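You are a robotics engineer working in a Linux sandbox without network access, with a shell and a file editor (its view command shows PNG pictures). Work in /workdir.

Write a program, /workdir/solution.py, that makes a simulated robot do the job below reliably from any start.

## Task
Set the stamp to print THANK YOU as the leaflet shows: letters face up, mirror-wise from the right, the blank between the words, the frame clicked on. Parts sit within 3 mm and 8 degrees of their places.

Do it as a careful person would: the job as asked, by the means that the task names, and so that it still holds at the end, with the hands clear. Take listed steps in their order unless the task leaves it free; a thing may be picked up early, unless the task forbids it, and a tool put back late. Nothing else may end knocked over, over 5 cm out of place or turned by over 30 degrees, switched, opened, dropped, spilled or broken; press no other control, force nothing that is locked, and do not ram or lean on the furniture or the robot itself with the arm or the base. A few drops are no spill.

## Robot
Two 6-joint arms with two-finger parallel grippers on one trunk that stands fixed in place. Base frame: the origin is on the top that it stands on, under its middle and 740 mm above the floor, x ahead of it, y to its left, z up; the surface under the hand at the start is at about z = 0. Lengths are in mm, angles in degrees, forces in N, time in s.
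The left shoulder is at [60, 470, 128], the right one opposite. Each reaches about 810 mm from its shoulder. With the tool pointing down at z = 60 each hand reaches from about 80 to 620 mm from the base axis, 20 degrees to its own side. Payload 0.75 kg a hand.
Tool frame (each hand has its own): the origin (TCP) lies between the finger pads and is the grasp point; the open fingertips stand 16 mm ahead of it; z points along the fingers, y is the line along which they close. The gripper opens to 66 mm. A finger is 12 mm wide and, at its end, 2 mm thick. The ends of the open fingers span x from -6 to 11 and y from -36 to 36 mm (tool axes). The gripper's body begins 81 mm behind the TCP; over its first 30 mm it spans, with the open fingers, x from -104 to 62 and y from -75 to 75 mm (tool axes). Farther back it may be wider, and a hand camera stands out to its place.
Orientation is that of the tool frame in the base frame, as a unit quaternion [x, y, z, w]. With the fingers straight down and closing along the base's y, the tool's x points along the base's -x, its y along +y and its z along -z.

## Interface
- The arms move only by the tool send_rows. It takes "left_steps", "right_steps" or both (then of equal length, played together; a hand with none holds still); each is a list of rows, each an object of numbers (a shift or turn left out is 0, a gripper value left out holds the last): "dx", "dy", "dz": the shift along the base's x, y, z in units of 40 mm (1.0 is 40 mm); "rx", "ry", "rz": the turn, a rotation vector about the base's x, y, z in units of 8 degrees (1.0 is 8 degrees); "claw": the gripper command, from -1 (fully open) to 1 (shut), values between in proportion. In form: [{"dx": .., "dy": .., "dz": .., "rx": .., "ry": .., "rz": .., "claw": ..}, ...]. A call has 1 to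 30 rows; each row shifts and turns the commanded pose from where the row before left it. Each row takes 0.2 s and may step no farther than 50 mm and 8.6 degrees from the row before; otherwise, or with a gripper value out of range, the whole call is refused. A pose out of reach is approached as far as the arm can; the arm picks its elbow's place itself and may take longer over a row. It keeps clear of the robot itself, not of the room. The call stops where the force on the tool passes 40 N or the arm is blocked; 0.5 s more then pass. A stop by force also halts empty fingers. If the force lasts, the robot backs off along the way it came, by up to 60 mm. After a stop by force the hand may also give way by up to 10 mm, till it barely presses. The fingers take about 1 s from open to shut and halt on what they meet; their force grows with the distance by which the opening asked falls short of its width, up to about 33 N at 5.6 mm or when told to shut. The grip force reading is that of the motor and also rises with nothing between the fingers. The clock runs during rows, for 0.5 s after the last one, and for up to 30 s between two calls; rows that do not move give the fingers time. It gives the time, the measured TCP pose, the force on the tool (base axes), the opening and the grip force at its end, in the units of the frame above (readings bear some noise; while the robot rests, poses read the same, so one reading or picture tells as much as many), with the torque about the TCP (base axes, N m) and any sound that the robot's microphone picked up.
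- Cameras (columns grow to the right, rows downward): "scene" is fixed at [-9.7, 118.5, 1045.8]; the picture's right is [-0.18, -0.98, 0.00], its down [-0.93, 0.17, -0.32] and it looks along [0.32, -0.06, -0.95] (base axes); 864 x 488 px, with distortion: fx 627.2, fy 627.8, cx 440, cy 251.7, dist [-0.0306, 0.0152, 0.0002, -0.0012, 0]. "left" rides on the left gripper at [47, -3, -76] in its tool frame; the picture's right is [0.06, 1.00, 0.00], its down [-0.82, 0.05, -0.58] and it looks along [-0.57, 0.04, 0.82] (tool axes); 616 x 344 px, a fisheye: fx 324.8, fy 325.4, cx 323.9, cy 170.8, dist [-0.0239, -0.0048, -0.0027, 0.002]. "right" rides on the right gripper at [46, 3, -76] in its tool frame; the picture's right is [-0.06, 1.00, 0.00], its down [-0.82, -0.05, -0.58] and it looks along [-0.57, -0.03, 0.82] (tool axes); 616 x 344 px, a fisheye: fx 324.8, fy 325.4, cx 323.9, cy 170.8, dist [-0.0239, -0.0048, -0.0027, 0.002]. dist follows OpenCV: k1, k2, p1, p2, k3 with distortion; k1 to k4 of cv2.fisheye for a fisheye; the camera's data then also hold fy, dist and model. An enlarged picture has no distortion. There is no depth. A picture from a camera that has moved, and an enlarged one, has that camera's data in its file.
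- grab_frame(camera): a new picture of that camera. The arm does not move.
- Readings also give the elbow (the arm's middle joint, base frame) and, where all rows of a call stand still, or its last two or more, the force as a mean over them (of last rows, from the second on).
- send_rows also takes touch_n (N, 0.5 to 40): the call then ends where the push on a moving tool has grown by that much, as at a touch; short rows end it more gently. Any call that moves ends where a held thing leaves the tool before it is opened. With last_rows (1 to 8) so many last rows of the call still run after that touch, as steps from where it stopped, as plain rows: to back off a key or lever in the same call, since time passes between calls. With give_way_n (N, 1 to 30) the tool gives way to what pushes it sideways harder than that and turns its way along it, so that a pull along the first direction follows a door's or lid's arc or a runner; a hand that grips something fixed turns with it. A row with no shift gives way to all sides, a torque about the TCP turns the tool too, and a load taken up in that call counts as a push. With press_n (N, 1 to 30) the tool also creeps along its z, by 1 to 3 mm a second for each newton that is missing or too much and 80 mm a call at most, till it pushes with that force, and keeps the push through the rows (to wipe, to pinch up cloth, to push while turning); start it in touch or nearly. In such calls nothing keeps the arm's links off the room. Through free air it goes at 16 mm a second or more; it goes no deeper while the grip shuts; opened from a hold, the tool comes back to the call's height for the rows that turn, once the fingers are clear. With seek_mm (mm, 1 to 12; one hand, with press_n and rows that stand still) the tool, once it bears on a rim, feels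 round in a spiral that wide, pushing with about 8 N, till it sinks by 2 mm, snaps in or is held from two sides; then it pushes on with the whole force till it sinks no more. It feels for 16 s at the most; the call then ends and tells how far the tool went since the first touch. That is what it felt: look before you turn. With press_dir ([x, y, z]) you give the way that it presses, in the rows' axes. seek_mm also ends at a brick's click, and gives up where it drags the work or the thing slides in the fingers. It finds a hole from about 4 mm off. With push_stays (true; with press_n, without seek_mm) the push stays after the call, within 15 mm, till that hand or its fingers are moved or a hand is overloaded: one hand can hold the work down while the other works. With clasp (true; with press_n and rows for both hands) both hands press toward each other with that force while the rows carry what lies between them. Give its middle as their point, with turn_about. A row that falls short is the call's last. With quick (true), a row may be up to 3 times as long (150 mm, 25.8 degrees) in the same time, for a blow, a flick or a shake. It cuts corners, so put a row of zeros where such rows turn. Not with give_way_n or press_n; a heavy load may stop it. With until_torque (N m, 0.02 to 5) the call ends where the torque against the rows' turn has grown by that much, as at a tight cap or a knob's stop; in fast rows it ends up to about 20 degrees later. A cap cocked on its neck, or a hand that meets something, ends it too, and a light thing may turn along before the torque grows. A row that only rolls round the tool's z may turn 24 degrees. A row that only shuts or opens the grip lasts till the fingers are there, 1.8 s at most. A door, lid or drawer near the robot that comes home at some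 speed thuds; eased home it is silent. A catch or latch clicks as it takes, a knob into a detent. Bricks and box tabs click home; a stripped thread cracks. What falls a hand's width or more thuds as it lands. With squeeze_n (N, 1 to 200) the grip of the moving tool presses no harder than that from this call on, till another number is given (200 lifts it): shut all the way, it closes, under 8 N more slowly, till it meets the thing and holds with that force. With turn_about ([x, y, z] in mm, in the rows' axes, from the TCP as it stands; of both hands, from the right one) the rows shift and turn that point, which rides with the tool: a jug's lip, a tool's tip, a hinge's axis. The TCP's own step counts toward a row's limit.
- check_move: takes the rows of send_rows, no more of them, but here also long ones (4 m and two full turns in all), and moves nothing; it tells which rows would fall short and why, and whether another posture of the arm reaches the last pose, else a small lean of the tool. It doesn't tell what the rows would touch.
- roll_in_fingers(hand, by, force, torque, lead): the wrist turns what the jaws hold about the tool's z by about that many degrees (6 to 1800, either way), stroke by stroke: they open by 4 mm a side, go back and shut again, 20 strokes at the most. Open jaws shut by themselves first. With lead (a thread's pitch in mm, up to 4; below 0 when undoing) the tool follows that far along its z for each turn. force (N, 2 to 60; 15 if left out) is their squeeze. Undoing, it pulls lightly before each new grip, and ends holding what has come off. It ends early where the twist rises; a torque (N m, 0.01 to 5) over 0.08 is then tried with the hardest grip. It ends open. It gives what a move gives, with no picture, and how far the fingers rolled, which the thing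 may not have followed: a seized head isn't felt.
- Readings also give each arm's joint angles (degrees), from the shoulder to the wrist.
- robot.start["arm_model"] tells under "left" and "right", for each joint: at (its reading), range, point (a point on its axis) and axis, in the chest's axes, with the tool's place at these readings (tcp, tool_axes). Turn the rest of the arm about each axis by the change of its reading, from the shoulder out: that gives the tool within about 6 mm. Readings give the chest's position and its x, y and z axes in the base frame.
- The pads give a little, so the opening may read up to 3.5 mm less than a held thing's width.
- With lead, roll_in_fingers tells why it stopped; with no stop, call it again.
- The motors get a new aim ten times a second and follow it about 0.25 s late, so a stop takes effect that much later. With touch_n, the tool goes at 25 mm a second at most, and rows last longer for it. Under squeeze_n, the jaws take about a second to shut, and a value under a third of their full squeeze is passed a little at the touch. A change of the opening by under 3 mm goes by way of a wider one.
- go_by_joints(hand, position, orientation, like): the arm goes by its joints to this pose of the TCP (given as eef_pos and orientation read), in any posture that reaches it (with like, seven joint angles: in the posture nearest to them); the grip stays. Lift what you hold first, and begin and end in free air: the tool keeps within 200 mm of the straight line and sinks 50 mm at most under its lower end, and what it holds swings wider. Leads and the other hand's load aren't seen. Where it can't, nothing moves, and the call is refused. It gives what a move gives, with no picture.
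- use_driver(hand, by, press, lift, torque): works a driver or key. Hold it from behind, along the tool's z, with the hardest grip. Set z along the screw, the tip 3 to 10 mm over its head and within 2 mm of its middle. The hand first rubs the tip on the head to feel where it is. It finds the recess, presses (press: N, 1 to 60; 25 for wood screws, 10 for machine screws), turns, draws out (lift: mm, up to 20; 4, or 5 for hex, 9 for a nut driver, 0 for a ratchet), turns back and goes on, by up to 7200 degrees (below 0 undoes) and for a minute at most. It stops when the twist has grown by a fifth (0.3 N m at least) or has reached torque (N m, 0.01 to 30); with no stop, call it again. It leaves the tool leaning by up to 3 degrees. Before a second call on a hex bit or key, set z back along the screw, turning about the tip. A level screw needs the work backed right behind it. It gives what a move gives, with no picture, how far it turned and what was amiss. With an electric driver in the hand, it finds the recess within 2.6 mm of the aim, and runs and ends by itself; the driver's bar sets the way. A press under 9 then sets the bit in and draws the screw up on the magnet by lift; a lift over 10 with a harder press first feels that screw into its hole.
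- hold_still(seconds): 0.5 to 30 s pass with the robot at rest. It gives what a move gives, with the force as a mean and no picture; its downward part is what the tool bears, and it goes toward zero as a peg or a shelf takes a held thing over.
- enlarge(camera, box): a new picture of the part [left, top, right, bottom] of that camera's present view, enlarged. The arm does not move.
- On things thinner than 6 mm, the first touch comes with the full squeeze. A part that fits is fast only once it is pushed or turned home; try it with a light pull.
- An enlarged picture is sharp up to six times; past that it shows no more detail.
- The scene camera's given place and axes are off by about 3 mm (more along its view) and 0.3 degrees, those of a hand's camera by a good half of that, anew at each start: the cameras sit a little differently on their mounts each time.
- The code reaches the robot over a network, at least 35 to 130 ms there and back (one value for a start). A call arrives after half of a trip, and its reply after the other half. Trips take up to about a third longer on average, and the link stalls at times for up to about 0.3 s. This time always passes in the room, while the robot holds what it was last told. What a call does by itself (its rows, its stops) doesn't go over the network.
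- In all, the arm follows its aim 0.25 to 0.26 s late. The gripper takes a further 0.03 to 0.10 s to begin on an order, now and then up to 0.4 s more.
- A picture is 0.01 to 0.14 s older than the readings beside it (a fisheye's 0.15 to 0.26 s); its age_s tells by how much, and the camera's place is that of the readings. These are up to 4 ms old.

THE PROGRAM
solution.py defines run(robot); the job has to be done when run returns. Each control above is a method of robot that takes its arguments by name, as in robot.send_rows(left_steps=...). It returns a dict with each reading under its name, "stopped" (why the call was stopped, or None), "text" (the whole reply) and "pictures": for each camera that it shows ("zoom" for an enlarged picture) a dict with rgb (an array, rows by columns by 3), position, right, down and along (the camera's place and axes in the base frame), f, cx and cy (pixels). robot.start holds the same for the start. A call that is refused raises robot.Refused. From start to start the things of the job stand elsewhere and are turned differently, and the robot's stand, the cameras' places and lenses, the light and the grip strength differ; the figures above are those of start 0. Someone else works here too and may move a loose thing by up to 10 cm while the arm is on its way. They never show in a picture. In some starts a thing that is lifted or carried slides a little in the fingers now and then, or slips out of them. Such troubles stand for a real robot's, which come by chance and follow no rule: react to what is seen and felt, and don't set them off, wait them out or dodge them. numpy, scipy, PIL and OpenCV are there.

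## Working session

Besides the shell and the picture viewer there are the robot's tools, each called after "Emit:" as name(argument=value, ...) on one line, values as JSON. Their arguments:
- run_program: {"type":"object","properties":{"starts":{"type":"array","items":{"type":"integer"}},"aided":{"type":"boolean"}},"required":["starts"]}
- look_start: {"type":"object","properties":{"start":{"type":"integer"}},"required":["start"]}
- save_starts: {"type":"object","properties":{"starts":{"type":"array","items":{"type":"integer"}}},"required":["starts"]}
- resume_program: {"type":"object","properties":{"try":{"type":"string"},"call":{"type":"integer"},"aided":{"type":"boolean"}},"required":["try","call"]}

Start 0 reads:
time_s: 0.0
left_eef_pos: [309.1, 171.9, 259.9]
left_orientation: [0.003, 1.0, 0.008, -0.007]
left_wrist_force: [-0.2, 0.0, 0.9]
left_torque: [0.02, 0.01, 0.04]
left_gripper_width: 66.0
left_grip_force: 0.0
left_joint angles: [50.1, 7.0, 0.0, 75.2, 0.0, 99.1, 49.8]
left_elbow: [120.9, 397.0, 419.1]
right_eef_pos: [276.6, -77.9, 261.9]
right_orientation: [-0.004, 1.0, -0.01, -0.006]
right_wrist_force: [1.5, -0.3, 0.1]
right_torque: [0.02, -0.01, -0.03]
right_gripper_width: 66.0
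right_grip_force: 0.1
right_joint angles: [61.0, 20.7, 0.0, 55.1, 0.1, 105.6, 60.5]
right_elbow: [137.9, -328.9, 388.0]
chest position: [-0.0, 0.1, 127.8]
chest axes: [[1.0, 0.0004, 0.0], [-0.0004, 1.0, 0.0], [0.0, 0.0, 1.0]]
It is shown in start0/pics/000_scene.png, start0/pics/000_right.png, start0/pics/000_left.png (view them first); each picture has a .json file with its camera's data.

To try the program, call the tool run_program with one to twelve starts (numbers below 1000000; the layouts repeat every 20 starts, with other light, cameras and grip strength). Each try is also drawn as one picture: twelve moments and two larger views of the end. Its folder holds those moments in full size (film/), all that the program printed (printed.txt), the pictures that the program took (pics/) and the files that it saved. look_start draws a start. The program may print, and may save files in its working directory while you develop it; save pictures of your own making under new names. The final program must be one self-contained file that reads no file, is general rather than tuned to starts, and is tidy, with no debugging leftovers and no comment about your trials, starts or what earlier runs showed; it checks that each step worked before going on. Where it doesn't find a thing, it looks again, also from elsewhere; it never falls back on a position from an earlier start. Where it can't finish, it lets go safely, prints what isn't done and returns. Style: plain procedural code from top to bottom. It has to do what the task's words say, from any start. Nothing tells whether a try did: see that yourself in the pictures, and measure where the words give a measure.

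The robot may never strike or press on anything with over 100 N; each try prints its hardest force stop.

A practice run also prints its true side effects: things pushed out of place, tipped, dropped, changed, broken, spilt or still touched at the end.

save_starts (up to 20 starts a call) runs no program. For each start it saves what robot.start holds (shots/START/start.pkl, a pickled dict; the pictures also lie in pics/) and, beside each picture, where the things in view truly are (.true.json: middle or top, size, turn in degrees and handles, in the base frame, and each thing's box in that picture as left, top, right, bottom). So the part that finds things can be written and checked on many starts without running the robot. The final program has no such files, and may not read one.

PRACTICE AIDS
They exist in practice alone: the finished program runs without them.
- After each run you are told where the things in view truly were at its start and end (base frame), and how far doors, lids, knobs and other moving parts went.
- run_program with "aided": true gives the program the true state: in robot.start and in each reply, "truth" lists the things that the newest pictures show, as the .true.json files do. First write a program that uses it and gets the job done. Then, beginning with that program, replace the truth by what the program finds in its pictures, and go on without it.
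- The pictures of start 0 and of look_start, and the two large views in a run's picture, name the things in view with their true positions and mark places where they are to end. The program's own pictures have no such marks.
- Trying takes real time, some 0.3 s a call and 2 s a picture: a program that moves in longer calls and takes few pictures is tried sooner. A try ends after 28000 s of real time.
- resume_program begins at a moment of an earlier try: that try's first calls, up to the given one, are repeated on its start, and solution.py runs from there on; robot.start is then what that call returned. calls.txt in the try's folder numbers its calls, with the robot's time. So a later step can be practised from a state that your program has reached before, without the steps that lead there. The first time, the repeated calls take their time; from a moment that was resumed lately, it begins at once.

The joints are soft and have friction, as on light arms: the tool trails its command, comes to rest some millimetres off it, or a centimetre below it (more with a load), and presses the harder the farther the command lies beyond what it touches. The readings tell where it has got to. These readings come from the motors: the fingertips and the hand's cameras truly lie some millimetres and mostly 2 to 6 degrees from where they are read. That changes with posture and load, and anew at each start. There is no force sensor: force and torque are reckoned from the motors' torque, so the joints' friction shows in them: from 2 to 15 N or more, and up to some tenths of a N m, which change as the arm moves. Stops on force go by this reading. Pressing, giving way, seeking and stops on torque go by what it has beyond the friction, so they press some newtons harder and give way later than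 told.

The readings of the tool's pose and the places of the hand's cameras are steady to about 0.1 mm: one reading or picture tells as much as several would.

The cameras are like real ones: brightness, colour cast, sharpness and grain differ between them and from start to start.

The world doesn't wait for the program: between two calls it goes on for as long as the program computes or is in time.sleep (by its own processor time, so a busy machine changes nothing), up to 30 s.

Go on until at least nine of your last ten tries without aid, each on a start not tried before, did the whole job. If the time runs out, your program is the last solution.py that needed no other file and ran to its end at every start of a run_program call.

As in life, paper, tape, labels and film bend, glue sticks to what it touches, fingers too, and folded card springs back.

```bash
cd /workdir; ls -laR . | head -50; cat start0/pics/*.json; nproc; python3 -V; pip list 2>/dev/null
```

```text
.:
total 16
drwxr-xr-x  4 agent agent 4096 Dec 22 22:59 .
drwxr-xr-x 22 root  root  4096 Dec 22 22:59 ..
drwxr-xr-x  2 agent agent 4096 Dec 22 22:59 pics
drwxr-xr-x  3 agent agent 4096 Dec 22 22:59 start0

./pics:
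total 8
drwxr-xr-x 2 agent agent 4096 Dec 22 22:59 .
drwxr-xr-x 4 agent agent 4096 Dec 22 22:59 ..

./start0:
total 12
drwxr-xr-x 3 agent agent 4096 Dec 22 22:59 .
drwxr-xr-x 4 agent agent 4096 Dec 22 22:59 ..
drwxr-xr-x 2 agent agent 4096 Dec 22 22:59 pics

./start0/pics:
total 1184
drwxr-xr-x 2 agent agent   4096 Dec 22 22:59 .
drwxr-xr-x 3 agent agent   4096 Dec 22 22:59 ..
-rw-r--r-- 1 agent agent    272 Jan  1  1970 000_left.json
-rw-r--r-- 1 agent agent 311216 Jan  1  1970 000_left.png
-rw-r--r-- 1 agent agent    274 Jan  1  1970 000_right.json
-rw-r--r-- 1 agent agent 276543 Jan  1  1970 000_right.png
-rw-r--r-- 1 agent agent    273 Jan  1  1970 000_scene.json
-rw-r--r-- 1 agent agent 598139 Jan  1  1970 000_scene.png
{"position": [263.8, 167.6, 336.1], "right": [-0.0558, 0.9982, 0.0176], "down": [0.8243, 0.0361, 0.5649], "along": [0.5633, 0.0461, -0.8249], "f": 324.8, "cx": 323.9, "cy": 170.8, "fy": 325.4, "dist": [-0.0239, -0.0048, -0.0027, 0.002], "model": "fisheye", "age_s": 0.218}{"position": [230.9, -74.3, 337.7], "right": [0.0498, 0.9986, -0.0195], "down": [0.8235, -0.0301, 0.5666], "along": [0.5651, -0.0443, -0.8238], "f": 324.8, "cx": 323.9, "cy": 170.8, "fy": 325.4, "dist": [-0.0239, -0.0048, -0.0027, 0.002], "model": "fisheye", "age_s": 0.184}{"position": [-9.7, 118.5, 1045.8], "right": [-0.1799, -0.9837, 0.0], "down": [-0.931, 0.1703, -0.323], "along": [0.3177, -0.0581, -0.9464], "f": 627.2, "cx": 440.0, "cy": 251.7, "fy": 627.8, "dist": [-0.0306, 0.0152, 0.0002, -0.0012, 0], "model": "radial", "age_s": 0.034}2
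Python 3.13.15
```

View /workdir/start0/pics/000_scene.png

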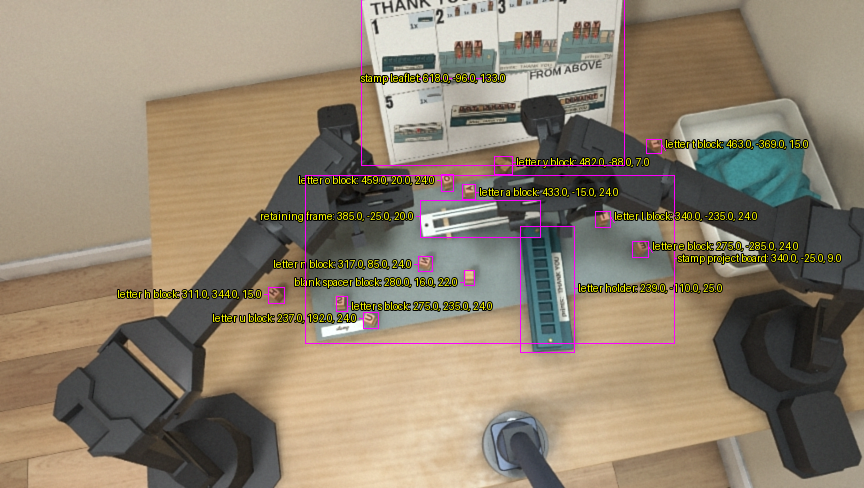

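View /workdir/start0/pics/000_right.png

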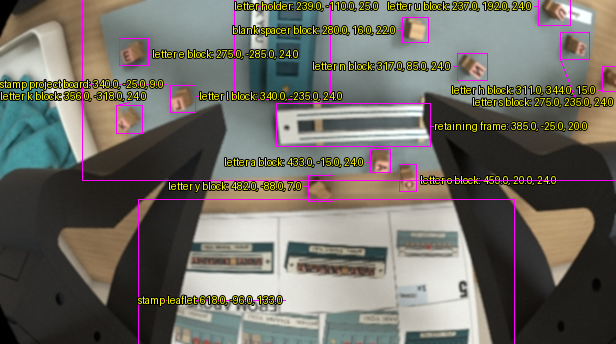

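View /workdir/start0/pics/000_left.png

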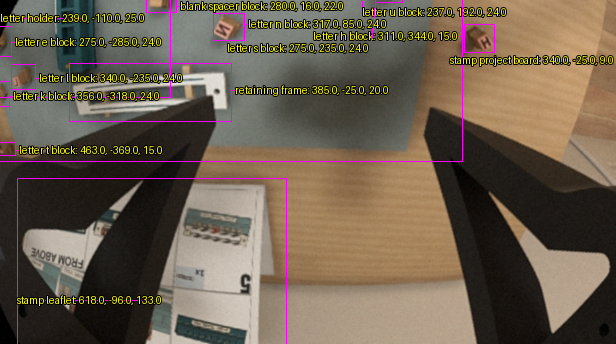

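Emit:
save_starts(starts=[0,1,2,3,4,5,6,7,8,9,10,11,12,13,14,15,16,17,18,19])

```text
shots/0: start.pkl, pics/000_scene.true.json, pics/000_right.true.json, pics/000_left.true.json
shots/1: start.pkl, pics/000_scene.true.json, pics/000_right.true.json, pics/000_left.true.json
shots/2: start.pkl, pics/000_scene.true.json, pics/000_right.true.json, pics/000_left.true.json
shots/3: start.pkl, pics/000_scene.true.json, pics/000_right.true.json, pics/000_left.true.json
shots/4: start.pkl, pics/000_scene.true.json, pics/000_right.true.json, pics/000_left.true.json
shots/5: start.pkl, pics/000_scene.true.json, pics/000_right.true.json, pics/000_left.true.json
shots/6: start.pkl, pics/000_scene.true.json, pics/000_right.true.json, pics/000_left.true.json
shots/7: start.pkl, pics/000_scene.true.json, pics/000_right.true.json, pics/000_left.true.json
shots/8: start.pkl, pics/000_scene.true.json, pics/000_right.true.json, pics/000_left.true.json
shots/9: start.pkl, pics/000_scene.true.json, pics/000_right.true.json, pics/000_left.true.json
shots/10: start.pkl, pics/000_scene.true.json, pics/000_right.true.json, pics/000_left.true.json
shots/11: start.pkl, pics/000_scene.true.json, pics/000_right.true.json, pics/000_left.true.json
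shots/12: start.pkl, pics/000_scene.true.json, pics/000_right.true.json, pics/000_left.true.json
shots/13: start.pkl, pics/000_scene.true.json, pics/000_right.true.json, pics/000_left.true.json
shots/14: start.pkl, pics/000_scene.true.json, pics/000_right.true.json, pics/000_left.true.json
shots/15: start.pkl, pics/000_scene.true.json, pics/000_right.true.json, pics/000_left.true.json
shots/16: start.pkl, pics/000_scene.true.json, pics/000_right.true.json, pics/000_left.true.json
shots/17: start.pkl, pics/000_scene.true.json, pics/000_right.true.json, pics/000_left.true.json
shots/18: start.pkl, pics/000_scene.true.json, pics/000_right.true.json, pics/000_left.true.json
shots/19: start.pkl, pics/000_scene.true.json, pics/000_right.true.json, pics/000_left.true.json
```

```bash
cd /workdir; ls -R shots | head -40; cat shots/0/pics/*scene*.true.json; python3 -c "
import numpy, scipy, cv2, PIL; print(numpy.__version__, scipy.__version__, cv2.__version__, PIL.__version__)"; free -g; which gcc g++ cc; python3 -c "import torch" ; python3 -c "import matplotlib"; python3 -c "import sklearn"; fc-list | head
```

```text
shots:
0
1
10
11
12
13
14
15
16
17
18
19
2
3
4
5
6
7
8
9

shots/0:
pics
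start.pkl

shots/0/pics:
000_left.json
000_left.png
000_left.true.json
000_right.json
000_right.png
000_right.true.json
000_scene.json
000_scene.png
000_scene.true.json

shots/1:
pics
start.pkl
{"time_s": 0.0, "things": [{"name": "letter holder", "centre": [239.0, -110.0, 25.0], "size": [216.0, 68.0, 32.0], "yaw": -7.0, "tilt": 0, "foot_top_z": [9.0, 41.0], "box": [520, 226, 574, 352]}, {"name": "letter t block", "centre": [463.0, -369.0, 15.0], "size": [14.0, 21.0, 29.0], "yaw": -177.0, "tilt": 0, "foot_top_z": [0.0, 29.0], "box": [646, 139, 661, 153]}, {"name": "letter h block", "centre": [311.0, 344.0, 15.0], "size": [14.0, 21.0, 29.0], "yaw": 133.0, "tilt": 0, "foot_top_z": [0.0, 29.0], "box": [268, 287, 284, 303]}, {"name": "letter a block", "centre": [433.0, -15.0, 24.0], "size": [14.0, 21.0, 29.0], "yaw": -4.0, "tilt": 0, "foot_top_z": [9.0, 38.0], "box": [462, 184, 475, 199]}, {"name": "letter n block", "centre": [317.0, 85.0, 24.0], "size": [14.0, 21.0, 29.0], "yaw": -31.0, "tilt": 0, "foot_top_z": [9.0, 38.0], "box": [418, 256, 432, 271]}, {"name": "letter k block", "centre": [356.0, -318.0, 24.0], "size": [14.0, 21.0, 29.0], "yaw": -60.0, "tilt": 0, "foot_top_z": [9.0, 38.0]}, {"name": "blank spacer block", "centre": [280.0, 16.0, 22.0], "size": [14.0, 21.0, 26.0], "yaw": -100.0, "tilt": 0, "foot_top_z": [9.0, 35.0], "box": [464, 270, 474, 285]}, {"name": "letter y block", "centre": [482.0, -88.0, 7.0], "size": [14.0, 21.0, 29.0], "yaw": 157.0, "tilt": 90, "foot_top_z": [0.0, 14.0], "box": [494, 156, 512, 174]}, {"name": "letter o block", "centre": [459.0, 20.0, 24.0], "size": [14.0, 21.0, 29.0], "yaw": 100.0, "tilt": 0, "foot_top_z": [9.0, 38.0], "box": [441, 174, 453, 191]}, {"name": "letter u block", "centre": [237.0, 192.0, 24.0], "size": [14.0, 21.0, 29.0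], "yaw": -34.0, "tilt": 0, "foot_top_z": [9.0, 38.0], "box": [363, 312, 378, 328]}, {"name": "retaining frame", "centre": [385.0, -25.0, 20.0], "size": [208.0, 40.0, 6.0], "yaw": -90.0, "tilt": 0, "foot_top_z": [17.0, 23.0], "box": [420, 200, 540, 237]}, {"name": "letter s block", "centre": [275.0, 235.0, 24.0], "size": [14.0, 21.0, 29.0], "yaw": -99.0, "tilt": 0, "foot_top_z": [9.0, 38.0], "box": [336, 296, 347, 311]}, {"name": "stamp project board", "centre": [340.0, -25.0, 9.0], "size": [620.0, 240.0, 17.0], "yaw": -90.0, "tilt": 0, "foot_top_z": [0.0, 17.0], "box": [305, 175, 674, 343]}, {"name": "letter l block", "centre": [340.0, -235.0, 24.0], "size": [14.0, 21.0, 29.0], "yaw": 94.0, "tilt": 0, "foot_top_z": [9.0, 38.0], "box": [595, 211, 610, 227]}, {"name": "letter e block", "centre": [275.0, -285.0, 24.0], "size": [14.0, 21.0, 29.0], "yaw": -84.0, "tilt": 0, "foot_top_z": [9.0, 38.0], "box": [632, 241, 648, 257]}, {"name": "stamp leaflet", "centre": [618.0, -96.0, 133.0], "size": [420.0, 193.0, 265.0], "yaw": -89.0, "tilt": 0, "foot_top_z": [0.0, 265.0], "box": [361, -3, 624, 165]}]}2.3.5 1.16.1 4.12.0 12.3.0
               total        used        free      shared  buff/cache   available
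Mem:               3           0           3           0           0           3
Swap:              0           0           0which: no gcc in (/usr/local/sbin:/usr/local/bin:/usr/sbin:/usr/bin:/sbin:/bin)
which: no g++ in (/usr/local/sbin:/usr/local/bin:/usr/sbin:/usr/bin:/sbin:/bin)
which: no cc in (/usr/local/sbin:/usr/local/bin:/usr/sbin:/usr/bin:/sbin:/bin)
Traceback (most recent call last):
  File "<string>", line 1, in <module>
    import torch
ModuleNotFoundError: No module named 'torch'
Traceback (most recent call last):
  File "<string>", line 1, in <module>
    import matplotlib
ModuleNotFoundError: No module named 'matplotlib'
Traceback (most recent call last):
  File "<string>", line 1, in <module>
    import sklearn
ModuleNotFoundError: No module named 'sklearn'
bash: fc-list: command not found
```

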